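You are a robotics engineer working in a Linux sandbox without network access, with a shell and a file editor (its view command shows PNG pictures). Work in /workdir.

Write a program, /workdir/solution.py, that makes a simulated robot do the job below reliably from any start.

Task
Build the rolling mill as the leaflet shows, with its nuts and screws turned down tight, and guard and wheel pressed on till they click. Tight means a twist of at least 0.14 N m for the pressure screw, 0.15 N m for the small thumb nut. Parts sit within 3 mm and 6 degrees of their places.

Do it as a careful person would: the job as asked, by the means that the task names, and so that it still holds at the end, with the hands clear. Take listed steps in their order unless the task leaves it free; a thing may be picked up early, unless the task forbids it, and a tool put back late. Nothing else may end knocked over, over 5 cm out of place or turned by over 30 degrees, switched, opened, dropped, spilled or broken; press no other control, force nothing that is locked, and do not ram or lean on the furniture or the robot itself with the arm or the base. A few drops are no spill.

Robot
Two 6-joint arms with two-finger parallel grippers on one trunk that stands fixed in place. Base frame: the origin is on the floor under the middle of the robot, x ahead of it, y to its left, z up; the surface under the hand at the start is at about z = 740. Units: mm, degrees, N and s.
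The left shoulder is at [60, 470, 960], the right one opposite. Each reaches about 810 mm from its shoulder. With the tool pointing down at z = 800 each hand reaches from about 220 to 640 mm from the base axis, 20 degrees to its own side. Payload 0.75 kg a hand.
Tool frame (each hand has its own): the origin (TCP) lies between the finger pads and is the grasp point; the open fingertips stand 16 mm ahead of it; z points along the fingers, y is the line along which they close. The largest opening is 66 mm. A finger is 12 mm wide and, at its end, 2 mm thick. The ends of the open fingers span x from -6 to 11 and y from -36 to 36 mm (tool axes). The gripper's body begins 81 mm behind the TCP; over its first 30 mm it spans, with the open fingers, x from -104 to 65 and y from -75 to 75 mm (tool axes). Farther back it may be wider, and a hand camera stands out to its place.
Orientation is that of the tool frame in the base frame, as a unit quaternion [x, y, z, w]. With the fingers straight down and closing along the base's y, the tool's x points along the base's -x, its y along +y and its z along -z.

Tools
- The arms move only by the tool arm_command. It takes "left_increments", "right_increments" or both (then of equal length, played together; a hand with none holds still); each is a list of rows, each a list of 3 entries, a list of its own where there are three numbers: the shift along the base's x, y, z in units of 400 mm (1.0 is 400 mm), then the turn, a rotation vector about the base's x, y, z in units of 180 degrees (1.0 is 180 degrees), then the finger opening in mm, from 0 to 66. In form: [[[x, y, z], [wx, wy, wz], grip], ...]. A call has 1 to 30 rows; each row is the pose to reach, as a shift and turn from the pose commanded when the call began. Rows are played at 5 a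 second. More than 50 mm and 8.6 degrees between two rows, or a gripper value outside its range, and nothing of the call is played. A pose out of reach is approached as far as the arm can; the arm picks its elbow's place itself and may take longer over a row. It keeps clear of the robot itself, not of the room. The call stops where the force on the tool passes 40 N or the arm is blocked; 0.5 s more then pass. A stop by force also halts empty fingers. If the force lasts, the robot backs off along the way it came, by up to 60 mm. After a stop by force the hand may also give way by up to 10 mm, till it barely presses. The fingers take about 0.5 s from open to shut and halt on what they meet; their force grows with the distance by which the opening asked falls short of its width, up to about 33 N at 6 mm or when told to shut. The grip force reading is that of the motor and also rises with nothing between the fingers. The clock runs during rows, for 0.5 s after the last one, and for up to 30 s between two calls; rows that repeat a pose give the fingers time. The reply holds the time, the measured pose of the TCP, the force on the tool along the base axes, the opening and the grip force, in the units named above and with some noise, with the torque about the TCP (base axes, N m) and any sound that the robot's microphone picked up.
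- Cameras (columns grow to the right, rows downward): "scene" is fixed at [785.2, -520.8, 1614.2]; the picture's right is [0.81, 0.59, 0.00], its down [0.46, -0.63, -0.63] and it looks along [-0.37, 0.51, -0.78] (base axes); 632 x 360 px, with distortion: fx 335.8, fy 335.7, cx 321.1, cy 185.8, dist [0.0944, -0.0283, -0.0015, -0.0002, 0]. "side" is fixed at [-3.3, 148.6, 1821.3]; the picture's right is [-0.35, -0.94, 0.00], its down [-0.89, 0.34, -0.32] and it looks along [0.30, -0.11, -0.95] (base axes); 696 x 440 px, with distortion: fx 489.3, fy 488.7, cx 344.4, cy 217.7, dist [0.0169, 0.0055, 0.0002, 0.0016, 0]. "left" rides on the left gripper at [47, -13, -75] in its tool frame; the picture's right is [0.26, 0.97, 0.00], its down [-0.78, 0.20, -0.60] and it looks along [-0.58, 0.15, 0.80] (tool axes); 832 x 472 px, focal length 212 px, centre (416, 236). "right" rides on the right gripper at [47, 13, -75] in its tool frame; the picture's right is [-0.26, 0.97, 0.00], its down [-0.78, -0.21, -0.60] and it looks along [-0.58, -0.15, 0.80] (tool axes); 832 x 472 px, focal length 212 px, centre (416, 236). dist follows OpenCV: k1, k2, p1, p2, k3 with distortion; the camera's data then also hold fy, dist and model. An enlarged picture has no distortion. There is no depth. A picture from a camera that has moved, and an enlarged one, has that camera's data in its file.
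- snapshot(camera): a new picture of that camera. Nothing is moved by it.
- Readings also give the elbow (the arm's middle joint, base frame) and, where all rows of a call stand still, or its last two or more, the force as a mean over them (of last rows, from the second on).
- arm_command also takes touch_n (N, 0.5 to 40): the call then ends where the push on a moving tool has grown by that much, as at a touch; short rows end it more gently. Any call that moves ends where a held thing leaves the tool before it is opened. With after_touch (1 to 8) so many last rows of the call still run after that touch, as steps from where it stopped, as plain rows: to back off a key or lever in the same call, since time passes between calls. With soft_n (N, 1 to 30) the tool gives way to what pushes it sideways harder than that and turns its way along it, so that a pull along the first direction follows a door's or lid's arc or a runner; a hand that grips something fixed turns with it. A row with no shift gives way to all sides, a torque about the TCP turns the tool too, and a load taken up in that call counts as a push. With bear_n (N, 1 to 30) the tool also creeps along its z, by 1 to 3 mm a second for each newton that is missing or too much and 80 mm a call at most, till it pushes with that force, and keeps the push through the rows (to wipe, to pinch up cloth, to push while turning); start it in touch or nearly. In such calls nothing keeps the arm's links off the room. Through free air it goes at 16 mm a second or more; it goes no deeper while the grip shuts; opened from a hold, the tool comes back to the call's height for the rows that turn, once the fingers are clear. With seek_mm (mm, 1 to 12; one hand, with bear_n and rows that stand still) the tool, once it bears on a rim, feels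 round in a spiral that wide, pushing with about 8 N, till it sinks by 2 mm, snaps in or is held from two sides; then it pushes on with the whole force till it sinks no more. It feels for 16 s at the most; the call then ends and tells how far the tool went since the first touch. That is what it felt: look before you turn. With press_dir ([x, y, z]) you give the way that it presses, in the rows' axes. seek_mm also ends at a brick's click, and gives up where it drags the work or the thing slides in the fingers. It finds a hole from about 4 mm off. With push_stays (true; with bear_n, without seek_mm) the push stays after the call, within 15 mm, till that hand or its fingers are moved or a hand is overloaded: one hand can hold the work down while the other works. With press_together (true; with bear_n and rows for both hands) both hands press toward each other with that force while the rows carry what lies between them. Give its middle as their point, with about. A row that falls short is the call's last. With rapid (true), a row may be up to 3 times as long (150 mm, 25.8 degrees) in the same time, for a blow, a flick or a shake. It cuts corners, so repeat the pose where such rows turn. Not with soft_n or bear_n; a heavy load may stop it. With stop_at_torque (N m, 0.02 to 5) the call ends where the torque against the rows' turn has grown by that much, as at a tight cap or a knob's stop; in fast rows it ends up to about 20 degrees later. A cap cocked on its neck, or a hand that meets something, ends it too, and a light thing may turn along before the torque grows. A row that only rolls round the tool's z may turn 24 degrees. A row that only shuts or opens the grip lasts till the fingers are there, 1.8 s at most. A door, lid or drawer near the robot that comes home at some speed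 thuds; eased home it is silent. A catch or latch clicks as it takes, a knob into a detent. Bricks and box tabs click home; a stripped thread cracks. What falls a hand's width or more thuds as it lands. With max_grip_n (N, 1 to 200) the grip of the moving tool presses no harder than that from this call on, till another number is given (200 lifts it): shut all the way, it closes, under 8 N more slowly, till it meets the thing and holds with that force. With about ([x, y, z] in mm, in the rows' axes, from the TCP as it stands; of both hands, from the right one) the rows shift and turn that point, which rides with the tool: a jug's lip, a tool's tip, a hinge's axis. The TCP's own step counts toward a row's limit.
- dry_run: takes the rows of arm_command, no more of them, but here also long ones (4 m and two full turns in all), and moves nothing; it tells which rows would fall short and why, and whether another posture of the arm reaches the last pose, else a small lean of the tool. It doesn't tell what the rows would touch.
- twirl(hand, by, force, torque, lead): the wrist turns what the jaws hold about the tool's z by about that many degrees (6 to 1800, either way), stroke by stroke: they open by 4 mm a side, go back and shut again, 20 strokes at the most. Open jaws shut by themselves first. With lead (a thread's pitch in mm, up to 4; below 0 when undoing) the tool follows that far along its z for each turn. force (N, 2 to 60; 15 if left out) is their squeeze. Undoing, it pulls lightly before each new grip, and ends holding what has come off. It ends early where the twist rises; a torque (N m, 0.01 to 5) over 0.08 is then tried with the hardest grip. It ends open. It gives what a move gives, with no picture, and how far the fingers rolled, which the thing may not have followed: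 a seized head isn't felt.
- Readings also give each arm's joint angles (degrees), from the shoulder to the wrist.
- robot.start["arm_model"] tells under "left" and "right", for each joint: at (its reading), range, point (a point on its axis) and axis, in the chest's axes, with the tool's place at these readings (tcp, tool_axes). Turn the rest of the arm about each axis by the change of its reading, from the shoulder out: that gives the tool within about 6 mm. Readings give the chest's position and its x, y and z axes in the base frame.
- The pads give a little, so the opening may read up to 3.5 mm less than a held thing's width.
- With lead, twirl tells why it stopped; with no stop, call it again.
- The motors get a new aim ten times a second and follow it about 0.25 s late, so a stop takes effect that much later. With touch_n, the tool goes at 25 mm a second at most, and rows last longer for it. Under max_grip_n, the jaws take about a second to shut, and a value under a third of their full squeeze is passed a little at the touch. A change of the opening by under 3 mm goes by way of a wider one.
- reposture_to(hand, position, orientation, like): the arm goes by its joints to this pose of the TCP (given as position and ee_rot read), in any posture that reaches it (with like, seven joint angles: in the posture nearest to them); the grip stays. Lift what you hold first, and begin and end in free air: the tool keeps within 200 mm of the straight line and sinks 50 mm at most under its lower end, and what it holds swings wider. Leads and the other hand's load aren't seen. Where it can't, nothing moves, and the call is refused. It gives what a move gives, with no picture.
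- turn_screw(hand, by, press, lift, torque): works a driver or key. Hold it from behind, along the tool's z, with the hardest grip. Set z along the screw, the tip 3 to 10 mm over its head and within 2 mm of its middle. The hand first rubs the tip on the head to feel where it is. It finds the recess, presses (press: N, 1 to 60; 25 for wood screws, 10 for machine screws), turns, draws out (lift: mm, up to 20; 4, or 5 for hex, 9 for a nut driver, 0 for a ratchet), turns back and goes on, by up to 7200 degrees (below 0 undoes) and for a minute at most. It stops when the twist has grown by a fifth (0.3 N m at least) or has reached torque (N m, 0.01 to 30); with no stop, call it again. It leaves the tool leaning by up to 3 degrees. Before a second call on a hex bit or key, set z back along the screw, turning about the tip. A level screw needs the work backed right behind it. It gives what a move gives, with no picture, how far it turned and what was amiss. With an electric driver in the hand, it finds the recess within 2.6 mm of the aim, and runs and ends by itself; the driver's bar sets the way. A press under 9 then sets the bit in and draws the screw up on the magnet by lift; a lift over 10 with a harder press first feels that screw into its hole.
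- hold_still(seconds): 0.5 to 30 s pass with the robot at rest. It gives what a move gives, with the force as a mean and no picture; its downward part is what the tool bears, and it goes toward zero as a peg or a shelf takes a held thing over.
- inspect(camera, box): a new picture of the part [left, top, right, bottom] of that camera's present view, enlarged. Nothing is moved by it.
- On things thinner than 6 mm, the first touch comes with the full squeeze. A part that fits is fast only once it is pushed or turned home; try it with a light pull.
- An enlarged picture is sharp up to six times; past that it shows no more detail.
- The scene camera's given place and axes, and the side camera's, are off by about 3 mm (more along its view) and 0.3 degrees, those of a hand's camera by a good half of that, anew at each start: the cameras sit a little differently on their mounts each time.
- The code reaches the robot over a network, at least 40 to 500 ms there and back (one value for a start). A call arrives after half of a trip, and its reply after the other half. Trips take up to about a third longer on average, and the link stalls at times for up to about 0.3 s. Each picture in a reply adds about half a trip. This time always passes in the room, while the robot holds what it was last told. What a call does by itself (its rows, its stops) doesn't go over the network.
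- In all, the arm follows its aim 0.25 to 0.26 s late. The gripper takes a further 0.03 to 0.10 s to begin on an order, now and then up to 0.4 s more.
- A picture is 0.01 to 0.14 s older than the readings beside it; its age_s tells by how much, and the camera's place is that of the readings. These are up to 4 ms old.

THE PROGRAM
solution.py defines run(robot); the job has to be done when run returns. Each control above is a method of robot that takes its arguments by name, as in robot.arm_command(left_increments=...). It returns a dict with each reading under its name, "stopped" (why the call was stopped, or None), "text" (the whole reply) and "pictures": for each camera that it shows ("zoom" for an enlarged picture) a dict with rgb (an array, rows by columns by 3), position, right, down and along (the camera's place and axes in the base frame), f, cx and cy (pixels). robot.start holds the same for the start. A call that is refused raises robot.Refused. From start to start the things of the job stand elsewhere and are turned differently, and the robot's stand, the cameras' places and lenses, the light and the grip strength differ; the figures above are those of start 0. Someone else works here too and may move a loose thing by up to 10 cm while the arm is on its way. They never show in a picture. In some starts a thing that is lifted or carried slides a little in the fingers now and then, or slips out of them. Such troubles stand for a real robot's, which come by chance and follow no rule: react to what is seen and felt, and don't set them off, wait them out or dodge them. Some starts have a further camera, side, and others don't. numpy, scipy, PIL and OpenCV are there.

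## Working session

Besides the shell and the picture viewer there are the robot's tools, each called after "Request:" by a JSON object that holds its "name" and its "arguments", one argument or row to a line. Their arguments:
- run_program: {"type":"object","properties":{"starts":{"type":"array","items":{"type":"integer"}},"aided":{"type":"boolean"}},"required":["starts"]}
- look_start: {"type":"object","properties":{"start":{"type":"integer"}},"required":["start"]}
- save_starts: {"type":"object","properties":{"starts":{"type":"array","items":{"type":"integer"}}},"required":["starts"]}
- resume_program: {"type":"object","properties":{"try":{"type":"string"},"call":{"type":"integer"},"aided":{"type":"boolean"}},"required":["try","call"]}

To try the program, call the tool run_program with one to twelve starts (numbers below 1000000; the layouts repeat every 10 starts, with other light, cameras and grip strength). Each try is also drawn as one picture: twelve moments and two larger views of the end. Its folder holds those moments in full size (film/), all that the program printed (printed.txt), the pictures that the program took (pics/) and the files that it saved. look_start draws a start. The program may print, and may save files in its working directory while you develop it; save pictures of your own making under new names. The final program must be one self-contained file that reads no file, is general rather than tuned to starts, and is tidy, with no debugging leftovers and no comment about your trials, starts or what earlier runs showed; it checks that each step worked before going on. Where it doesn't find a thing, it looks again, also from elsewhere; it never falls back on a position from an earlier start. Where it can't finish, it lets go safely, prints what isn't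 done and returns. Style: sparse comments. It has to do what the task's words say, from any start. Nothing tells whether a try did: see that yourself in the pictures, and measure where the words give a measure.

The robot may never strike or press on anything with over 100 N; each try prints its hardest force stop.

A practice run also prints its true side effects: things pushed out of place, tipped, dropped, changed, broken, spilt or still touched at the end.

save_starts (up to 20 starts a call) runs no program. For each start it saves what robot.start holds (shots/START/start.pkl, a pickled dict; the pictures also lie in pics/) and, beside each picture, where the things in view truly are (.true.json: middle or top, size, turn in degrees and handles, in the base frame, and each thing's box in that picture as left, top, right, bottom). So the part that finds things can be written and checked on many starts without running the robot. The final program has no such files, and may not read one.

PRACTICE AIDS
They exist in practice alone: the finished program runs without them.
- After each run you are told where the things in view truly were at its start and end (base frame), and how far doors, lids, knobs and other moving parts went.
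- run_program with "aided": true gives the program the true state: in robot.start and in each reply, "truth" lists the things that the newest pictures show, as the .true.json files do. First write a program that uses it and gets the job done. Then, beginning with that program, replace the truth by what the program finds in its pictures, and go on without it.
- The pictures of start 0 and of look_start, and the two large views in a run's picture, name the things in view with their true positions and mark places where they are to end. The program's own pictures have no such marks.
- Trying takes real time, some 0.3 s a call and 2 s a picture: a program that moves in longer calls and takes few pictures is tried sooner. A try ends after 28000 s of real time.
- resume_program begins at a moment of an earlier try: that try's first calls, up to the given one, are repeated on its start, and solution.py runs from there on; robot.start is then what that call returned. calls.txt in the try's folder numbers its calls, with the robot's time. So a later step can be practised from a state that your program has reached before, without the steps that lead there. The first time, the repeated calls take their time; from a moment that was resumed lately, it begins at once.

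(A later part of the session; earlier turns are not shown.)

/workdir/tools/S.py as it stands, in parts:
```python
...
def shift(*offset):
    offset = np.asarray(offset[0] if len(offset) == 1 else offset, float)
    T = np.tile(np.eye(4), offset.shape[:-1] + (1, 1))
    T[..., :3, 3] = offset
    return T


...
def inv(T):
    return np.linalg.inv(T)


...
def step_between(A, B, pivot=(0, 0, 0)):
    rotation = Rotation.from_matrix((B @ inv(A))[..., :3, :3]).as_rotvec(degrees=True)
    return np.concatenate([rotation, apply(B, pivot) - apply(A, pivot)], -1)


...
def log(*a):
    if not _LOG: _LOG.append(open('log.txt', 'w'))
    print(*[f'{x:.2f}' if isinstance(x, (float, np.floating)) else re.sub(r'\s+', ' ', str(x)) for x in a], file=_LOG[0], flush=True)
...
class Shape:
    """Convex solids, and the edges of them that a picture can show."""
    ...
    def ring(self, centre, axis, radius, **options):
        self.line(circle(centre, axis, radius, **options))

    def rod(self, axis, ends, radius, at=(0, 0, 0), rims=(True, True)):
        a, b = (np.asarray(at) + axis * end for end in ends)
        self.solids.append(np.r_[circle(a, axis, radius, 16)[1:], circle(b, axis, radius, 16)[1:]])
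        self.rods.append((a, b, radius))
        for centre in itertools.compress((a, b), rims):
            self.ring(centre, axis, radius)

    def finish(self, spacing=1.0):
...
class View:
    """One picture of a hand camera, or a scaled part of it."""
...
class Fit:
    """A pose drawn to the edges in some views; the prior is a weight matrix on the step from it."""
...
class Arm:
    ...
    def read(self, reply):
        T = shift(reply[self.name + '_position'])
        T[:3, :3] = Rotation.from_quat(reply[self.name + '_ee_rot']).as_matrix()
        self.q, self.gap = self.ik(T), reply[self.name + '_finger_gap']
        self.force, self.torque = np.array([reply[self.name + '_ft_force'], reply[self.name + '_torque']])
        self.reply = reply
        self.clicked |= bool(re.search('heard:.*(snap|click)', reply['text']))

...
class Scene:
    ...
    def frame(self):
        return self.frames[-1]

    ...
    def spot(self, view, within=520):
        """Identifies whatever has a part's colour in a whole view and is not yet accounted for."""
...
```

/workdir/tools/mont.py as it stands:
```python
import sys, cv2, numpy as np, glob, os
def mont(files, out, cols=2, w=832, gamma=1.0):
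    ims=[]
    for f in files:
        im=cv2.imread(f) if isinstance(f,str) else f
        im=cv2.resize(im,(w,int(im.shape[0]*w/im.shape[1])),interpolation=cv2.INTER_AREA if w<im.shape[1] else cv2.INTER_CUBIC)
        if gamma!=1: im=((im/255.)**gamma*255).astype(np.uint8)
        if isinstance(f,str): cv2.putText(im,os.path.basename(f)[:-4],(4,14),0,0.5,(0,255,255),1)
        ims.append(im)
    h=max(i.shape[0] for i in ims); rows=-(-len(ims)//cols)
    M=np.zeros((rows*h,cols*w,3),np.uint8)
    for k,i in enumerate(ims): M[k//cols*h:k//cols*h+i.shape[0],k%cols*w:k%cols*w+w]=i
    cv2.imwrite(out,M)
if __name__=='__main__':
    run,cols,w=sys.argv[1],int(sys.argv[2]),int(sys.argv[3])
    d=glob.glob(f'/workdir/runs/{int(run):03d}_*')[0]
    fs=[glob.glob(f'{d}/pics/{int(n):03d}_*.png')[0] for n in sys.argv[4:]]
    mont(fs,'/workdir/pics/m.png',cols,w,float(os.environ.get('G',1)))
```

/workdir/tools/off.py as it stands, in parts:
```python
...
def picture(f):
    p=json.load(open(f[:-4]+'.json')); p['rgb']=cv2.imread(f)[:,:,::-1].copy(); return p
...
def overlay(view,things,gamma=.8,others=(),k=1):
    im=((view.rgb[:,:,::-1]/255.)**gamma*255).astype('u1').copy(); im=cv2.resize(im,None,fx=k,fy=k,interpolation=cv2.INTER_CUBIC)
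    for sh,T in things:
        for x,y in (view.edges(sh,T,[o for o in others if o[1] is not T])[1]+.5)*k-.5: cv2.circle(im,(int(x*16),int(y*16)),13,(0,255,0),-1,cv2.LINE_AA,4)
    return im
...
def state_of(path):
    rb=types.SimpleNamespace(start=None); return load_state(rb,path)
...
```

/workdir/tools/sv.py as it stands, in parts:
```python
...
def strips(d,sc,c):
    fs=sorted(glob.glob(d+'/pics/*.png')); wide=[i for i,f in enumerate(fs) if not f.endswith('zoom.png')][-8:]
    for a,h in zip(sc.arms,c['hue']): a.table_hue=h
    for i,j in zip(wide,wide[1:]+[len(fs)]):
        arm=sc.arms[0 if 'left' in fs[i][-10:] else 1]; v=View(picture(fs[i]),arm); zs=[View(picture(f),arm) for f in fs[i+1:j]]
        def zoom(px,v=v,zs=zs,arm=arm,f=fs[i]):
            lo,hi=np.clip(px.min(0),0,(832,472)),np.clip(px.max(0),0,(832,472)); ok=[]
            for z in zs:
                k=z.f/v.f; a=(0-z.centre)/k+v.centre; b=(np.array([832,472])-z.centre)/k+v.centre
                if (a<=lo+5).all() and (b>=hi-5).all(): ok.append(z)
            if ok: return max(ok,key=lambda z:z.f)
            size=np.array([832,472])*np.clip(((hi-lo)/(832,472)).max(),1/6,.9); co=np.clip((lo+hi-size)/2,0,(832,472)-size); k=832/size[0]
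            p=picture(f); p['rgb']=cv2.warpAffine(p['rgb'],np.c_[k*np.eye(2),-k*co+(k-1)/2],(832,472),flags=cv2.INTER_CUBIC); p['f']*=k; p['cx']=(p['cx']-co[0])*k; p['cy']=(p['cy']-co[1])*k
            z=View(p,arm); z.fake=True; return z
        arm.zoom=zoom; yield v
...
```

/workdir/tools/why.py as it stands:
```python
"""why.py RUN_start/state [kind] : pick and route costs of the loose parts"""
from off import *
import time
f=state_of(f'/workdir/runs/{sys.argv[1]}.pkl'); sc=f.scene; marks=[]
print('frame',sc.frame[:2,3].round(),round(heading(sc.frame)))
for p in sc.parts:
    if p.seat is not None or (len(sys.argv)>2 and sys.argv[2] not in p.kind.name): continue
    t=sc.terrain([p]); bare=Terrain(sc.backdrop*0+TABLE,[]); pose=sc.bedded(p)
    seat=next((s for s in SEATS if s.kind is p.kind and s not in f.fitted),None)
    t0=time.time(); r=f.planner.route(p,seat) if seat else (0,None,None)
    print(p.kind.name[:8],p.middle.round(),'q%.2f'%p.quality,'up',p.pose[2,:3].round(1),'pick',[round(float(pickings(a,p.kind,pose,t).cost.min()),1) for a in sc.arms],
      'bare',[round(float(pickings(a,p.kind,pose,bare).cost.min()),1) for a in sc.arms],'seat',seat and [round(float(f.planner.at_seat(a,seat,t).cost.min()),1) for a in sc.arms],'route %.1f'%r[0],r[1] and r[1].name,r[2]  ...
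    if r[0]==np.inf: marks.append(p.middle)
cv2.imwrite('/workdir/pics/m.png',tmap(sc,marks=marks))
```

View /workdir/pics/m.png

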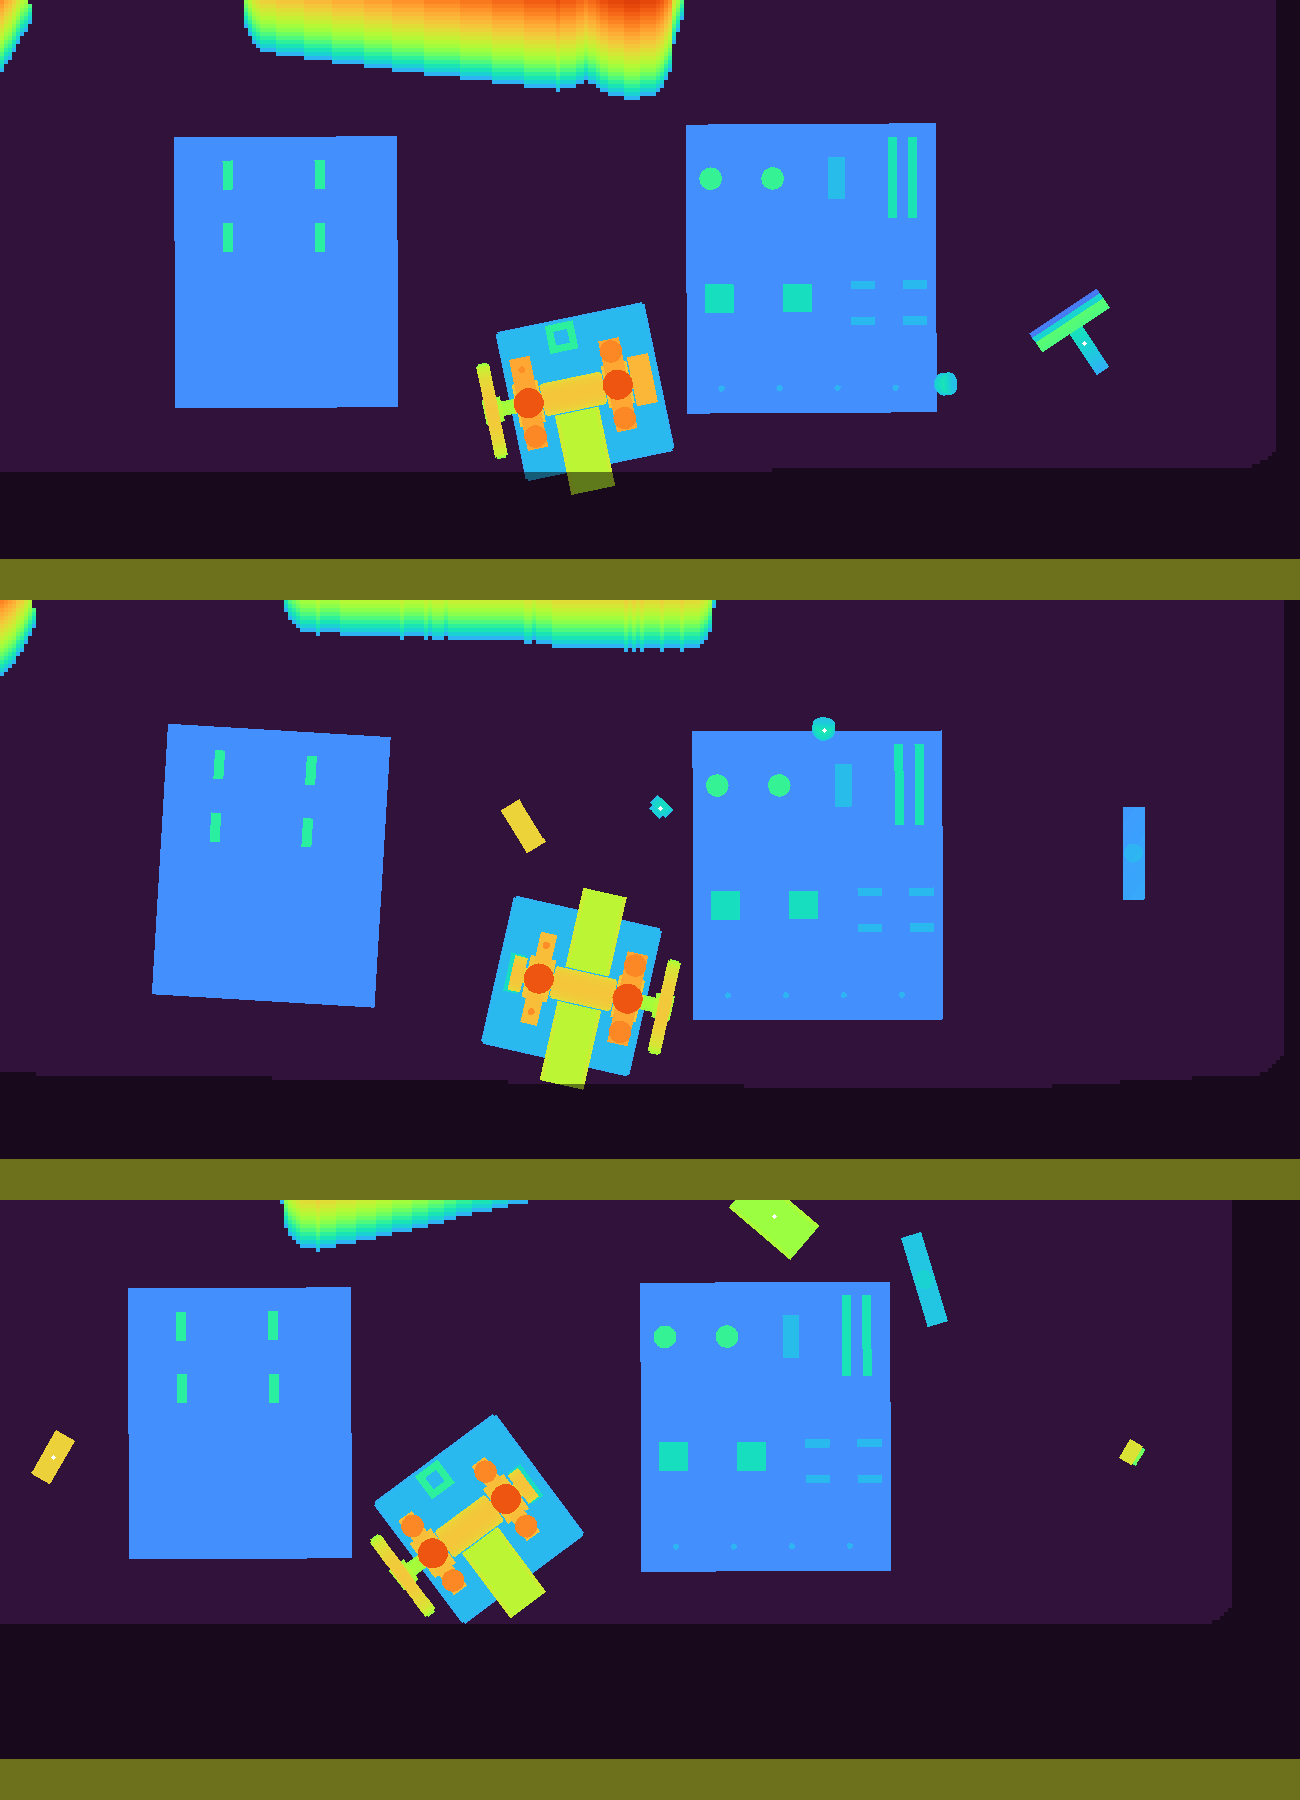

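```bash
cd /workdir; G=creep tools/P 36 31 1610 1660 | cut -c1-170; echo =====;  G=creep tools/P 36 39 1640 1688 | cut -c1-170; echo ====; G=creep tools/P 36 30 1236 1290 | cut -c1-170
```

```text
 examine wheel 0.68 [0.72 0.99 0.06 1.] [0.11 -1.19 0.05 -0.77 -0.41 -0.02]
 [o311]pick right wheel [566.47 -312.28 794.09] cost 0.00 3.23 1.87 tilt 4.18 open 24.20 12.20 askew 0
 gap 11.50 [0.4 0.2 5.9]
 held wheel 0.80 0.38 [-0.76 9.48 -0.02 12. 0.54 5.7] 11.50
 [o312] held wheel 0.74 0.55 [0.52 0.92 -0.04 4.34 -0.34 0.95] 11.50
 [o313] frame 0.78 0.28 [0.52 0.19 -2.04 -4.69 -0.79 0.05]
 [o314] [o315] engage wheel before [-0.46 0.14 0.1 -5.05 -18.37 -0.39] in 7.40 of 9 [-0.48 0.14 -0.05 -1.61 -7.73 -0.05] [-18.3 -15.9 0.8]
 press [-0.25 0.22 0.21 -0.07 -3.3 -0.32] [-19. -17.8 1.] 11.50
 press [-0.39 0.57 0.74 -0.38 -5.2 -0.25] [-22.8 -23.8 2.1] 11.50
 in wheel early 0.00 short 1.52 [-0.16 0.1 0.18 -0.26 -1.51 0.16] [21.8 19. -4.4] False
press wheel 1 3 [inf -1.28] [-0.02 0.73 -0.68]
 frame 0.79 0.08 [-0.04 -0.36 -2.01 -3.54 -0.1 0.42]
 [o316] [o317] press [-0. -0.33 0.61 -0.04 -1.7 -1.2] [-9.1 -10.2 6.6] 16.40
 press [-0.19 -0.39 0.42 -0.43 -2.74 -2.28] [-9.1 -12.1 4.9] 16.40
 press [-0.34 -0.2 0.43 -0.01 -3.18 -3.98] [-10. -13.4 5.5] 16.40
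 press [-0.52 -0.15 0.38 -0. -4.82 -4.97] [-10.1 -13.8 5.] 16.40
 press [-0.85 -0.24 0.72 -0.16 -6.76 -5.65] [-11.6 -18.4 7.1] 16.80
 press [-1.02 -0.25 0.81 -0.35 -8.5 -6.14] [-14.3 -24.9 9.1] 17.10
 press [-1.18 -0.27 0.91 -0.62 -10.13 -6.33] [-16.7 -27.9 10.9] 17.10
 press [-1.68 0.07 0.74 0.08 -12.09 -10.79] [-14.2 -26.4 5.3] 16.40
 press [-1.99 0.09 0.85 0.29 -14.03 -12.87] [-16.5 -29.9 6.3] 16.40
 press [-1.96 0.06 1.29 -4.15 -10.47 -13.08] [-15. -21.9 3.7] 16.80
 pressed [-1.96 0.06 1.29 0.96 8.87 -13.06] [-15. -21.9 3.7] False
 frame 0.81 0.06 [-0.46 -0.17 -2.09 -4.55 -0.07 1.72]
 [o318] [o319] [o320]gauge wheel [0.31 0.19 0.17 0.18 0.13] 0.94 [0.08 1.34 2.44 -0.32 0. 0.] ray 44.02
TROUBLE the wheel does not click
press wheel 1 3 [inf -1.28] [-0.02 0.73 -0.68]
 frame 0.80 0.09 [-0.09 -0.43 -2.08 -3.71 0.19 0.5]
 [o321]
=====
 gap 11.70 [-10.5 -3.3 2.9]
 held wheel 0.77 0.54 [0.31 0.74 -0.4 0.22 0.2 1.27] 11.70
 [o305] frame 0.68 0.24 [-0.04 0.25 -0.55 0.65 1.31 1.72]
 [o306] [o307] engage wheel before [0.21 -0.28 0.6 -11.35 15.99 0.65] in 3.98 of 9 [0.21 -0.36 1.19 -7.81 9.22 0.13] [5.3 27.6 -12.4]
 held wheel 0.77 0.57 [-1.02 0.07 -0.49 3.7 0.88 1.26] 11.70
 [o308] frame 0.68 0.25 [-0.04 0.22 -0.57 0.66 1.25 1.9]
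 [o309] [o310] engage wheel before [0.01 -0.26 0.55 -10.47 15.62 0.24] in 3.12 of 9 [-0.22 -0.26 1.02 -8.86 9.15 -0.23] [5.9 29.5 -11.6]
 held wheel 0.77 0.59 [-0.3 0.7 0.01 2.39 0.22 0.62] 11.70
 [o311] frame 0.68 0.25 [-0.04 0.18 -0.68 1.05 1.03 1.64]
 [o312] [o313] engage wheel before [0.05 -0.1 0.46 -10.07 16.06 0.65] in 6.69 of 9 [0.17 0.03 0.42 -5.18 7.04 -0.94] [6.5 27.7 -11.4]
 press [0.28 0.15 0.71 -3.06 1.63 -0.97] [6.1 27.1 -11.9] 11.70
 press [0.28 0.15 0.71 -4.04 3.15 -0.87] [4.2 25.8 -12.3] 11.70
 in wheel early 0.00 short 1.26 [0.38 -0.1 0.12 -0.19 1.42 1.74] [-5.3 -22.7 3.5] False
press wheel 0 6 [-0.59 inf] [0.14 -0.78 -0.61]
 frame 0.63 0.09 [-0.33 0.03 -0.99 2.01 0.57 -0.21]
 [o314] [o315]SOUND 3138.00 heard: snap
 press [-0.02 -0.14 -0.45 -0.73 -0.28 -0.49] [-11.8 6.2 6.4] 15.80
 pressed [-0.02 -0.14 -0.45 0.44 -1.91 -0.48] [-11.8 6.2 6.4] True
DONE 19 wheel 3139.90
====
DONE 18 pressure screw 2591.90
route wheel 5.40 right seat 2591.90
 examine wheel 0.66 [0.6 0.99 0.24 1.] [0.54 -2.75 -0.32 -3.31 1.58 3.21]
 [o194]pick right wheel [573.69 -303.96 796.82] cost 0.00 2.72 2.68 tilt 9.71 open 24.20 12.20 askew 0
 gap 11.80 [0.3 0.8 6.9]
 held wheel 0.67 0.65 [0.37 1.72 0.21 2.26 0.27 -0.04] 11.80
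 [o195] frame 0.72 0.24 [0.09 -0.06 0.07 -0.4 -0.34 -0.46]
 [o196] [o197] engage wheel before [-0.07 -0.02 0.06 -1.58 16.2 0.5] in 7.17 of 9 [-0.07 -0.3 0.39 -0.19 8.16 0.92] [2.6 23.3 -9.9]
 press [-0.08 -0.34 0.19 1.51 1.29 0.94] [3.2 22.5 -9.4] 11.80
 press [0. -0.25 0.24 0.99 1.87 0.99] [3.1 23.2 -9.9] 11.80
 in wheel early 0.00 short 0.75 [-0. -0.48 0.06 2.84 1.35 2.04] [-2.6 -20.5 2.4] False
press wheel 0 5 [-1.43 inf] [-0.04 -0.73 -0.68]
 frame 0.84 0.07 [0.06 -0.29 0.07 -0.53 0.67 0.06]
 [o198] [o199] press [0.14 -0.55 -0.08 -0.01 0.78 -0.74] [-8.4 9.3 6.] 17.20
 press [0.23 -0.44 -0.05 -0.01 2.03 -0.92] [-10.7 11.1 6.8] 17.20
 press [0.64 -0.33 0.24 0.79 4.1 -2.81] [-10.2 13.6 6.3] 17.20
 press [0.97 -0.25 -0.11 0.7 5.84 -4.29] [-11.3 16.5 5.6] 17.20
 press [0.96 -0.31 -0.26 0.39 7.69 -4.8] [-11.4 17. 6.2] 17.20
 press [1.07 -0.41 -0.32 0.38 9.46 -5.59] [-12.6 20.8 7.] 17.20
 press [1.36 -0.46 -0.33 0.69 11.1 -5.67] [-14.3 26.6 8.4] 17.20
 press [1.38 -0.44 0.11 4.3 11.79 -6.04] [-9.8 23.3 6.5] 16.80
 press [1.57 -0.5 0.31 4.79 13.56 -6.84] [-13.4 30.2 9.2] 16.80
 press [1.57 -0.5 0.31 4.68 15.42 -7.04] [-13.6 34.1 11.9] 17.00
 pressed [1.57 -0.5 0.31 8.77 -4.15 -7.04] [-13.6 34.1 11.9] False
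 frame 0.85 0.07 [0.31 -0.33 -0.06 -0.41 0.47 0.28]
 [o200] [o201] [o202]gauge wheel [0.41 0.24 0.17 0.18 0.15] 0.94 [0.49 -1.41 0.03 -0.31 -0. -0.] ray 42.86
TROUBLE the wheel does not click
press wheel 0 5 [-1.43 inf] [-0.04 -0.73 -0.68]
 frame 0.86 0.07 [0.46 -0.14 -0.15 -0.2 0.85 0.76]
 [o203] [o204]
```

```bash
cd /workdir; ls runs/036_start30 | grep -v "^o[0-9]"; grep -c . runs/036_start30/calls.txt; sed -n 1400,1404p runs/036_start30/calls.txt | cut -c1-250; grep -n "heard" runs/036_start3*/calls.txt | cut -c1-200 | head; cat tools/ov.py | head -20; grep -n "def wheel_shape" -A16 src/12_models.py; python3 - <<'E'
import cv2,numpy as np
ims=[cv2.imread(f'/workdir/runs/036_start{s}/o{n}.jpg') for s,n in ((30,195),(30,199),(30,202),(31,313),(31,317),(31,320),(39,311),(39,315),(39,314))]
ims=[cv2.resize(i,(640,363)) for i in ims]
cv2.imwrite('/workdir/pics/m.png',np.vstack([np.hstack(ims[i:i+3]) for i in (0,3,6)]))
E
```

```text
calls.txt
end.pkl
film
film.png
hauled.pkl
log.txt
pics
printed.txt
solution.py
surveyed.pkl
trace.pkl
1528
1400 2631.7 s arm_command
1401 2633.7 s arm_command
1402 2635.5 s arm_command
1403 2636.9 s arm_command
1404 2638.3 s arm_command
"""ov.py RUN[:START] cols width n n n -> pics/m.png (overlays)"""
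import sys,glob,cv2,numpy as np
r=sys.argv[1].split(':'); d=glob.glob(f'/workdir/runs/{int(r[0]):03d}_start{r[1] if r[1:] else "*"}')[0]; cols,w=int(sys.argv[2]),int(sys.argv[3])
ims=[]
for n in sys.argv[4:]:
    f=glob.glob(f'{d}/pics/{int(n[1:]):03d}_*.png')[0] if n[0]=='p' else sorted(glob.glob(f'{d}/film/*'))[int(n[1:])] if n[0]=='f' else f'{d}/o{int(n):03d}.jpg'
    im=cv2.imread(f); im=cv2.resize(im,(w,w*472//832),interpolation=cv2.INTER_AREA); cv2.putText(im,n,(4,16),0,.55,(0,255,255),1); ims.append(im)
while len(ims)%cols: ims.append(0*ims[0])
cv2.imwrite('/workdir/pics/m.png',np.vstack([np.hstack(ims[i:i+cols]) for i in range(0,len(ims),cols)]))
95:def wheel_shape():
96-    s = Shape()
97-    s.rod(X, (-4, 4), 48)
98-    s.rod(X, (-10, 7.5), 12.1)
99-    for a in range(0, 360, 30):
100-        s.solids.append(np.concatenate([circle((x, 0, 0), X, radius, 2, (a, a + 30))
101-                                        for x in (-6, 6) for radius in (40, 46)]))
102-    for x, radius in ((-6.1, 46), (6.1, 46), (-6.1, 39), (6.1, 39), (-10, 6.85), (7.5, 6.85)):
103-        s.ring((x, 0, 0), X, radius, count=48 if radius > 10 else 24)
104-    return s.finish(1.5)
105-
106-
107-def roller_board_shape():
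108-    s = Shape()
109-    s.block(135, 111, (0, 8.6))
110-    for x, y in itertools.product((35, 97.6), (58, -34)):
111-        s.block((x - 14, x + 14), (y - 4.5, y + 4.5), (8.6, 35), edges=False)
```

View /workdir/pics/m.png

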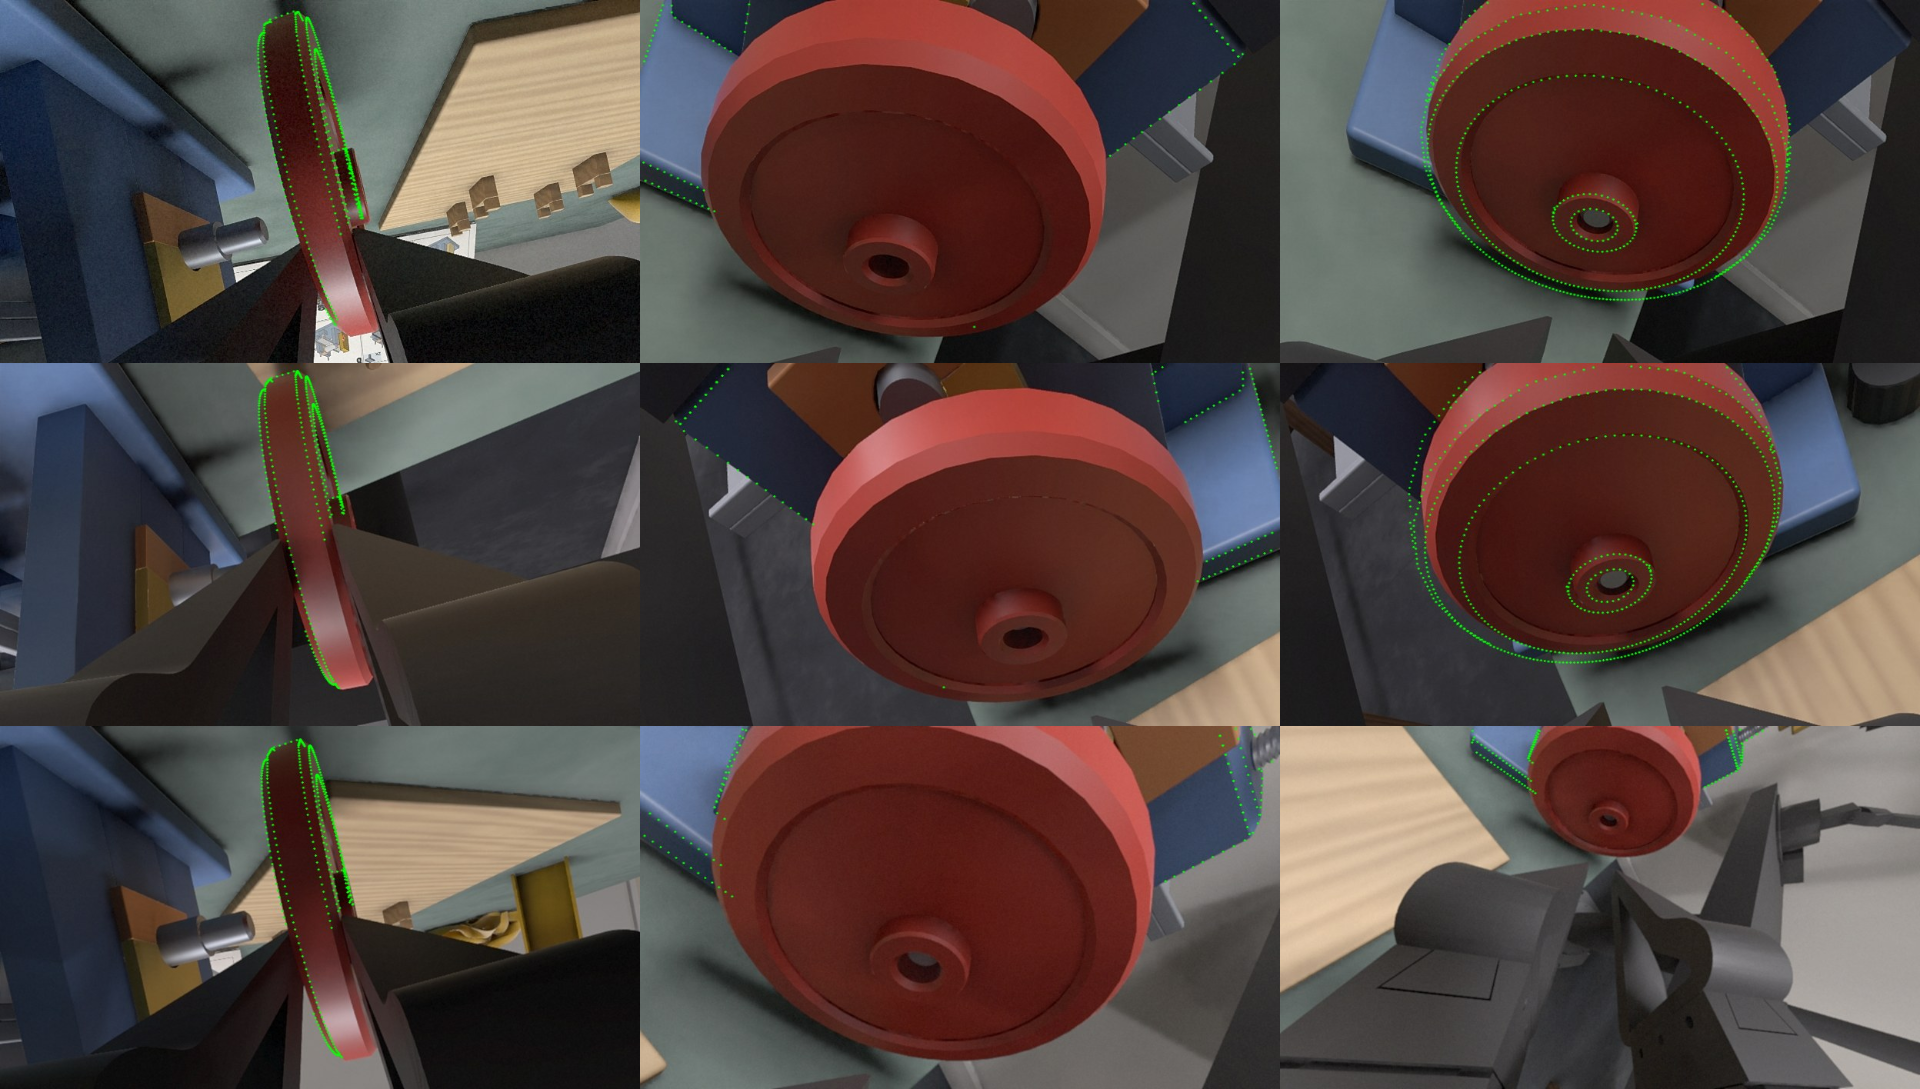

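```bash
cd /workdir/tools; cat > /tmp/w.py <<'E'
from off import *
def find_pic(d,o):
    ref=cv2.imread(f'{d}/o{o:03d}.jpg',0)[::8,::8].astype('f4'); best=(-1,None)
    for f in sorted(glob.glob(d+'/pics/*zoom*.png'))[-90:]:
        im=cv2.imread(f,0)[::8,::8].astype('f4')
        if im.shape==ref.shape: best=max(best,(np.corrcoef(im.ravel(),ref.ravel())[0,1],f))
    return best[1]
def face(h):
    s=Shape(); s.rod(X,(-4,4),48); s.rod(X,(0,h),12.1)
    for x,r in ((6.1,46),(6.1,39),(h,6.85)): s.ring((x,0,0),X,r,count=48 if r>10 else 24)
    return s.finish(1.0)
ims=[]
for st,o,side in ((30,199,0),(30,202,0),(31,317,1),(31,320,1),(39,315,0)):
    d=f'/workdir/runs/036_start{st}'; f=state_of(d+'/end.pkl'); sc=f.scene; arm=sc.arms[side]; arm.gap=16
    v=View(picture(find_pic(d,o)),arm); out=[]
    for h in (6,7.5,9,10,11,12,13):
        fit=max((Fit(face(h),sc.frame@shift(x,0,60),[v],5) for x in (80,83,86,89)),key=lambda f:f.score); out.append((fit.score,h,fit))
    s,h,fit=max(out,key=lambda o:o[0]); print(st,o,[(o[1],round(float(o[0]),2)) for o in out],step_between(sc.frame@shift(0,0,60),fit.pose)[:3].round(1),(inv(sc.frame)@fit.pose)[:3,3])
    ims.append(cv2.resize(overlay(v,[(face(h),fit.pose)]),(640,363)))
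ims.append(0*ims[0]); cv2.imwrite('/workdir/pics/m.png',np.vstack([np.hstack(ims[i:i+3]) for i in (0,3)]))
E
cp /tmp/w.py w1.py; python3 w1.py
```

```text
30 199 [(6, 0.27), (7.5, 0.26), (9, 0.26), (10, 0.27), (11, 0.27), (12, 0.27), (13, 0.25)] [ 4.8 -3.7 -2.5] [77.69 -1.59 57.2 ]
30 202 [(6, 0.27), (7.5, 0.26), (9, 0.26), (10, 0.27), (11, 0.27), (12, 0.27), (13, 0.25)] [ 4.8 -3.7 -2.5] [77.69 -1.59 57.2 ]
31 317 [(6, 0.21), (7.5, 0.22), (9, 0.22), (10, 0.22), (11, 0.21), (12, 0.21), (13, 0.23)] [-0.6 -0.1  3.2] [88.36  0.3  59.99]
31 320 [(6, 0.21), (7.5, 0.2), (9, 0.2), (10, 0.2), (11, 0.2), (12, 0.2), (13, 0.2)] [-0.9 -0.1  1.6] [89.21  0.1  60.34]
39 315 [(6, 0.0), (7.5, 0.0), (9, 0.0), (10, 0.0), (11, 0.0), (12, 0.0), (13, 0.0)] [0. 0. 0.] [80.  0. 60.]
```

```bash
cd /workdir/tools; ls ../runs/036_start30/pics | wc -l; ls ../runs/036_start30/pics | tail -4; ls ../runs/036_start39/pics | wc -l;  ls ../runs/036_start39/pics | tail -4
```

```text
992
968_zoom.json
968_zoom.png
969_zoom.json
969_zoom.png
1004
988_zoom.json
988_zoom.png
989_left.json
989_left.png
```

```bash
cd /workdir/tools; cat >> off.py <<'E'
def find_pic(d,o):
    """the raw picture behind overlay o"""
    import re
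    lines=open(d+'/log.txt').read(); n=len(re.findall(r'\[o\d+\]',lines)); fs=sorted(glob.glob(d+'/pics/*.png'),key=lambda f:int(os.path.basename(f).split('_')[0]))
    ref=cv2.imread(f'{d}/o{o:03d}.jpg',0)[::8,::8].astype('f4'); k=int(len(fs)*o/n); best=(-1,None)
    for f in sorted(fs,key=lambda f:abs(fs.index(f)-k)):
        im=cv2.imread(f,0)[::8,::8].astype('f4')
        if im.shape==ref.shape: best=max(best,(np.corrcoef(im.ravel(),ref.ravel())[0,1],f))
        if best[0]>.97: break
    return best[1]
E
sed -i '/^def find_pic/,/return best\[1\]/d' w1.py; python3 w1.py
```

```text
30 199 [(6, 0.66), (7.5, 0.66), (9, 0.66), (10, 0.69), (11, 0.66), (12, 0.64), (13, 0.64)] [-0.1  0.4  0.2] [85.12  0.77 59.3 ]
30 202 [(6, 0.66), (7.5, 0.66), (9, 0.66), (10, 0.68), (11, 0.66), (12, 0.64), (13, 0.64)] [ 0.  -0.2  0.3] [79.81  0.82 59.21]
31 317 [(6, 0.65), (7.5, 0.65), (9, 0.65), (10, 0.68), (11, 0.65), (12, 0.64), (13, 0.64)] [ 0.6  0.9 -1.9] [86.64 -3.39 59.12]
31 320 [(6, 0.64), (7.5, 0.64), (9, 0.64), (10, 0.66), (11, 0.64), (12, 0.62), (13, 0.62)] [ 0.4  0.1 -2.2] [80.4  -3.32 59.21]
39 315 [(6, 0.63), (7.5, 0.66), (9, 0.64), (10, 0.63), (11, 0.63), (12, 0.62), (13, 0.62)] [ 0.3 -0.4 -0.2] [84.61 -1.6  59.18]
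```

View /workdir/pics/m.png

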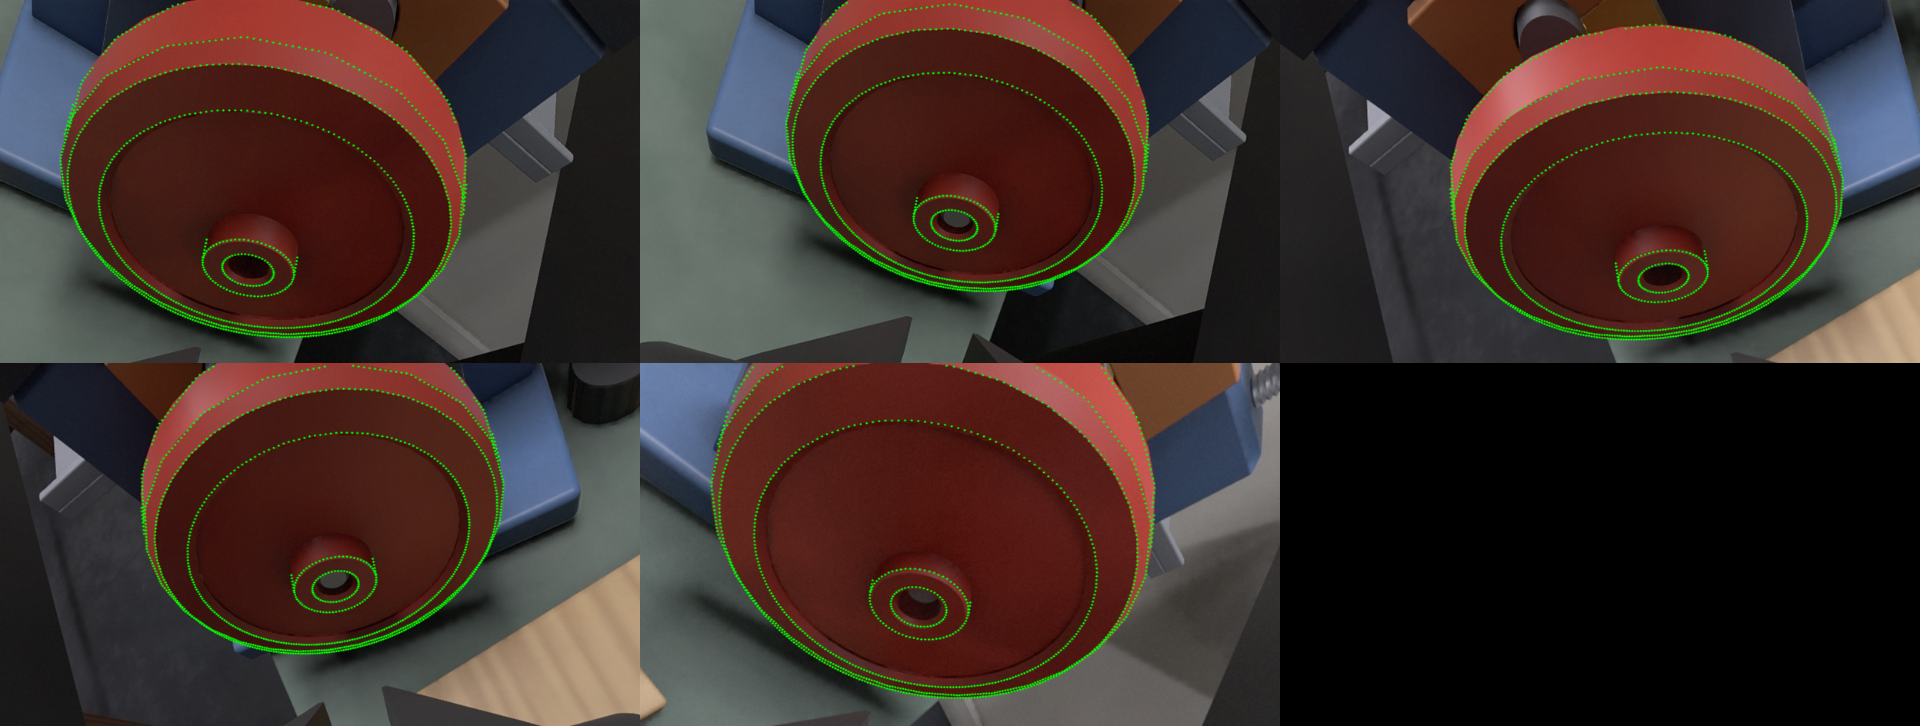

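```bash
cd /workdir
tools/P 36 30 712 745 | cut -c1-150; echo ======; W=110 tools/T 36 33 | tail -32
```

```text
 creep [-0.06 0.34 -0.32 -1.42 -0.04 0.05] [0.3 0. 1.9]
 engage feed table before [-0.06 0.34 -0.32 -1.23 -0.01 22.05] in 7.17 of 9 [-0.13 -0.09 -0.16 0.54 -0.18 12.83] [2.3 2.2 2.]
 in feed table early 0.00 short 0.64 [-0. -0.01 -0.07 0.15 -0.39 0.64] [1.9 4. 3.6] False
 frame 0.74 0.29 [-0.08 0.24 -0.06 -0.02 -0.04 0.27]
 [o082] [o083] [o084]gauge feed table [0.87 0.87 0.61 0.56 0.49 0.42 0.4] 1.00 [-0.6 0.59 -0.04 0. 0. -0.49] ray 23.09
DONE 8 feed table 1249.00
route feed table 17.31 right [510. 54. 740.] 1249.00
 examine feed table 0.91 [0.91 0.98 0. 1.] [0.36 1.12 -0.34 2.83 -0.13 -3.21]
 [o085] examine yoke 0.48 [0.53 0.5 0.44 0.96] [-93.71 2. -2.67 0.63 36.73 -17.7]
 [o086]pick right feed table [448.22 -402.03 774.57] cost 0.17 1.66 0.84 tilt 50.67 open 55.80 43.80 askew 0
 creep [-0.45 -1.09 -0.4 2.6 -0.54 2.45] [12.3 -3. -3.1]
 creep [-0.27 -1.18 0.12 3.63 -1.5 4.95] [13.6 -4.1 -4.1]
TROUBLE the hand met something by the feed table
route feed table 17.31 right [510. 54. 740.] 1269.70
 examine feed table 0.08 [0.19 0.79 0.36 0.66] [-1.75 2.45 -2.3 -112.25 8.82 2.19]
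 [o087]lost feed table [448.22 -402.03 774.57]
TROUBLE the feed table is not where it was
 spot grey [419.92 -468.2 750.] ('feed table', (0.7744362703876619), ([410.3 , -481.43, 754.84]))
 spot dark [529.57 -682.2 750.] None
 spot brass [375.41 -349.46 750.] ('nut', (0.8017664660124805), ([372.98, -348.47, 759.22]))
TROUBLE there is no way to bring a feed table to its place
TROUBLE there is no way to bring a feed table to its place
TROUBLE there is no way to bring a feed table to its place
======
101:haul 70.64 stay [693.01] (([35.35]), ([391., 0.]), 90, ['feed table', 'pressure screw', 'double bearing', 
205:STOP left 352.90 row 5 : the force on the tool passed its limit at 40 N (the readings are from after the s
206:STOP right 352.90 row 5 : the force on the tool passed its limit at 40 N (the readings are from after the 
210:haul 55.85 stay [638.84] (([35.29]), ([391., 0.]), 90, ['feed table', 'yoke'], [[[-0.8, 0.0, -0.6], [45.5,
235:lost yoke [ 321.88 -105.56 791.75]
236:TROUBLE the yoke is not where it was
237:haul 41.85 stay [638.84] (([35.29]), ([391., 0.]), 90, [], [[[-0.8, 0.0, -0.6], [45.5, 31.0, 62.0]], [[0.9
265:haul 36.55 stay [43.21] (([35.12]), ([391., 0.]), 91, [], [[[-0.8, 0.0, -0.6], [45.5, -31.0, 62.0]], [[0.0
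285:haul 32.52 stay [37.52] None
330:UNSEAT half bearing
<331:0@602> 379:UNSEAT half bearing
<380:1@707> 385:lost long roller [565.89 257.81 764.77]
386:TROUBLE the long roller is not where it was
406:STOP left 747.60 row 5 : the held thing left the tool [-5.1 3.4 -0.7]
407:TROUBLE the long roller is not in the fingers
408:lost long roller [563.23 258.77 814.59]
482:TROUBLE the frame is not where it was
483:STOP left 844.10 row 5 : the force on the tool passed its limit at 40 N (the readings are from after the s
485:TROUBLE there is no place to put the long roller down
486:STOP left 846.80 row 3 : the force on the tool passed its limit at 40 N (the readings are from after the s
488:TROUBLE there is no place to put the long roller down
489:FAILED 2 long roller there is no place to put the long roller down
490:STOP left 849.40 row 3 : the force on the tool passed its limit at 40 N (the readings are from after the s
492:EXC File "solution.py", line 2136, in recover | self.put_aside(load) | File "solution.py", line 2144, in p
```

```bash
cd /workdir; G=creep tools/P 36 33 286 333 | cut -c1-170; echo ...; G=creep tools/P 36 33 355 484 | grep -v "spot" | cut -c1-170
```

```text
SAVED hauled clock 531.50 call 314
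route half bearing 5.09 left seat 530.20
 examine half bearing 0.76 [0.79 0.93 0. 1.] [0.61 0.48 0.05 0.25 -2.35 1.23]
 [o031] spot grey [308.3 122.49 750.] None
 spot grey [636.06 194.63 750.] None
 spot grey [627.16 153.39 750.] None
 spot dark [337.27 167.47 750.] None
pick left half bearing [447.41 120.24 747.71] cost 0.80 1.30 2.49 tilt 39.53 open 37.00 25 askew 0
 gap 24.50 [-7.1 4.9 4.7]
 held half bearing 0.86 0.64 [0.06 -0.32 0.04 1.57 -0.33 -0.67] 24.50
 [o032] frame 0.82 0.43 [0.04 -0.16 -0.14 0.28 0.77 -0.22]
 [o033] [o034] engage half bearing before [-0.01 0.06 -0.15 -0.02 -0.5 70.73] in 2.37 of 9 [-0.27 -0.42 -0.12 1.59 -0.86 67.72] [-2.4 0.3 11.5]
 held half bearing 0.86 0.62 [0.07 -0.01 -0.04 0.04 -0.01 -0.04] 24.50
 [o035] frame 0.81 0.42 [0.09 -0.18 -0.18 0.12 0.6 -0.3]
 [o036] [o037] engage half bearing before [0.61 0.41 0.51 -0.7 2.7 69.82] in 6.60 of 9 [0.15 -0.09 0.1 -0.27 0.78 63.42] [1.9 -3.2 4.8]
 in half bearing early 0.00 short -0.72 [0.14 0. -0.06 0.09 1.08 -0.72] [-1.5 2.6 6.8] False
 frame 0.80 0.42 [0.04 -0.17 -0.17 0.48 0.72 -0.35]
 [o038] [o039] [o040]gauge half bearing [0.51 0.43 0.43 0.47 0.53 0.54 0.57] 0.48 [0.02 -1.38 -1.06 0.01 0. 23.28] ray 42.31
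UNSEAT half bearing
DONE 0 half bearing 602.70
route half bearing 12.15 left [378. 574. 761.] 602.70
 examine half bearing 0.78 [0.81 0.93 0. 1.] [-0.01 -0.57 0.01 1.12 0.46 1.26]
...
pick left half bearing [375.99 579.54 759.96] cost 0.16 0.94 0.38 tilt 49.94 open 37.00 25 askew 0
 gap 24.80 [-2.1 -2.3 5.3]
 held half bearing 0.74 0.54 [0.01 16.86 -0.04 4.06 -0.46 0.13] 24.80
 [o045] held half bearing 0.74 0.54 [-0. 0.26 -0.12 0.26 0.04 -0.46] 24.80
 [o046] frame 0.77 0.46 [0.05 -0.19 -0.2 -0.17 0.84 -0.55]
 [o047] [o048] engage half bearing before [-0.11 -0.16 -0.11 -0.32 -0.48 73.39] in 8.58 of 9 [0.1 -0.16 -0.24 -0.4 -0.54 61.48] [-0.6 0.3 4.8]
 in half bearing early 0.00 short 5.47 [0.04 -0.87 0.16 4.76 0.08 5.48] [-7.1 21.5 10.1] False
 frame 0.78 0.37 [0.07 -0.16 -0.16 -0.15 0.95 -0.69]
 [o049] [o050] [o051]gauge half bearing [0.52 0.6 0.68 0.7 0.7 0.6 0.58] 0.49 [0.8 -0.93 0.48 0.01 0. 15.89] ray 54.03
UNSEAT half bearing
DONE 1 half bearing 707.00
route long roller 3.65 left seat 707.00
 examine long roller 0.29 [0.39 0.79 0.15 0.94] [5.82 -0.69 -0.03 -3.56 5.79 -1.89]
 [o052]lost long roller [565.89 257.81 764.77]
TROUBLE the long roller is not where it was
route long roller 3.65 left seat 722.70
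 examine long roller 0.53 [0.61 0.75 0. 0.89] [-0.26 -0.23 -0.07 -0.61 -2.03 8.41]
pick left long roller [561.4 256.61 774.38] cost 0.41 0.94 2.28 tilt 11.84 open 44.00 32 askew 0
 gap 30.40 [-2.7 0.4 6.3]
STOP left 747.60 stopped in row 5 (left hand): the held thing left the tool; the commanded pose is now the measured one [-5.1 3.4 -0.7]
TROUBLE the long roller is not in the fingers
lost long roller [563.23 258.77 814.59]
 settle [-0.8 -1.36 0.01 4.79 -2.52 12.83] [-0.8 -1.2 0.02 3.99 -2.23 11.83] 751.20
route long roller 3.66 left seat 754.40
 examine long roller 0.50 [0.58 0.75 0. 0.88] [0.81 1.17 0.11 -0.64 -3.74 7.88]
pick left long roller [560.82 260.56 774.07] cost 0.42 0.94 2.28 tilt 12.30 open 44.00 32 askew 0
 gap 30.10 [4.3 -2.7 3.7]
 held long roller 0.69 0.73 [-0.09 0.27 0.14 0.13 -0.42 -0.38] 30.10
 [o055] frame 0.77 0.41 [0.25 0.07 -0.11 -0.83 0.67 -0.16]
 [o056] [o057] engage long roller before [-0.03 0.24 0.04 0.72 0.73 17.57] in -0.47 of 9 [-0.28 -0. 0.07 1.15 0.32 14.44] [-4.4 7.9 13.8]
 held long roller 0.72 0.57 [0.03 -17.25 0.36 1.98 -0.34 0.46] 28.30
 [o058] frame 0.80 0.38 [0.17 -0.03 -0.05 -0.82 0.49 -0.69]
 [o059] [o060] engage long roller before [-0.03 0.24 0.04 0.72 0.73 17.57] in -19.89 of 9 [-14.03 -0.48 0.1 0.43 -0.2 31.77] [-16.9 23.3 -3.4]
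 held long roller 0.67 0.55 [-0.21 -1.31 -0.08 -1.36 -0.08 -0.76] 28.30
 [o061] frame 0.83 0.37 [0.24 -0.17 -0.14 -1.19 2.16 -0.71]
 [o062] [o063] engage long roller before [1.06 -0.72 -1.37 -4.75 5.57 16.41] in -1.52 of 9 [-0.74 -2.39 -0.33 2.05 1.12 15.39] [-8.6 0.6 8.5]
 held long roller 0.63 0.63 [-0.04 -14.9 0.22 -0.58 0.35 0.35] 28.00
 [o064] frame 0.82 0.34 [0.23 -0.09 -0.08 -1.18 2.37 -0.5]
 [o065] [o066] engage long roller before [1.06 -0.72 -1.37 -4.75 5.57 16.41] in -17.21 of 9 [-6.29 -0.97 0.34 -8.41 29.6 30.71] [0.1 6.8 -8.1]
 held long roller 0.33 0.76 [0.13 -21.47 -0.19 1.1 -0.7 5.06] 28.00
 [o067] frame 0.27 0.16 [0.02 -0.25 0.2 -1.1 0.93 0.56]
 [o068] [o069]TROUBLE the frame is not where it was
STOP left 844.10 stopped in row 5 (left hand): the force on the tool passed its limit at 40 N (the readings are from after the stop); the commanded po
 settle [0. -0. 0. 0. 0. 0.] [0.32 0.35 -0.11 -1.61 0.31 -2.91] 845.20
```

```bash
cd /workdir; python3 tools/ov.py 36:30 2 700 85 86 87 p536
```

```text
Traceback (most recent call last):
  File "/workdir/tools/ov.py", line 6, in <module>
    f=glob.glob(f'{d}/pics/{int(n[1:]):03d}_*.png')[0] if n[0]=='p' else sorted(glob.glob(f'{d}/film/*'))[int(n[1:])] if n[0]=='f' else f'{d}/o{int(n):03d}.jpg'
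      ~~~~~~~~~~~~~~~~~~~~~~~~~~~~~~~~~~~~~~~~~~~~~^^^
IndexError: list index out of range
```

```bash
cd /workdir; python3 - <<'E'
import cv2,numpy as np
L=((30,85),(30,86),(30,87),(33,38),(33,40),(33,51),(33,52),(33,55),(33,57))
ims=[]
for s,n in L:
    im=cv2.resize(cv2.imread(f'/workdir/runs/036_start{s}/o{n:03d}.jpg'),(600,340)); cv2.putText(im,f'{s}:{n}',(4,16),0,.55,(0,255,255),1); ims.append(im)
cv2.imwrite('/workdir/pics/m.png',np.vstack([np.hstack(ims[i:i+3]) for i in (0,3,6)]))
E
```

```text
(no output)
```

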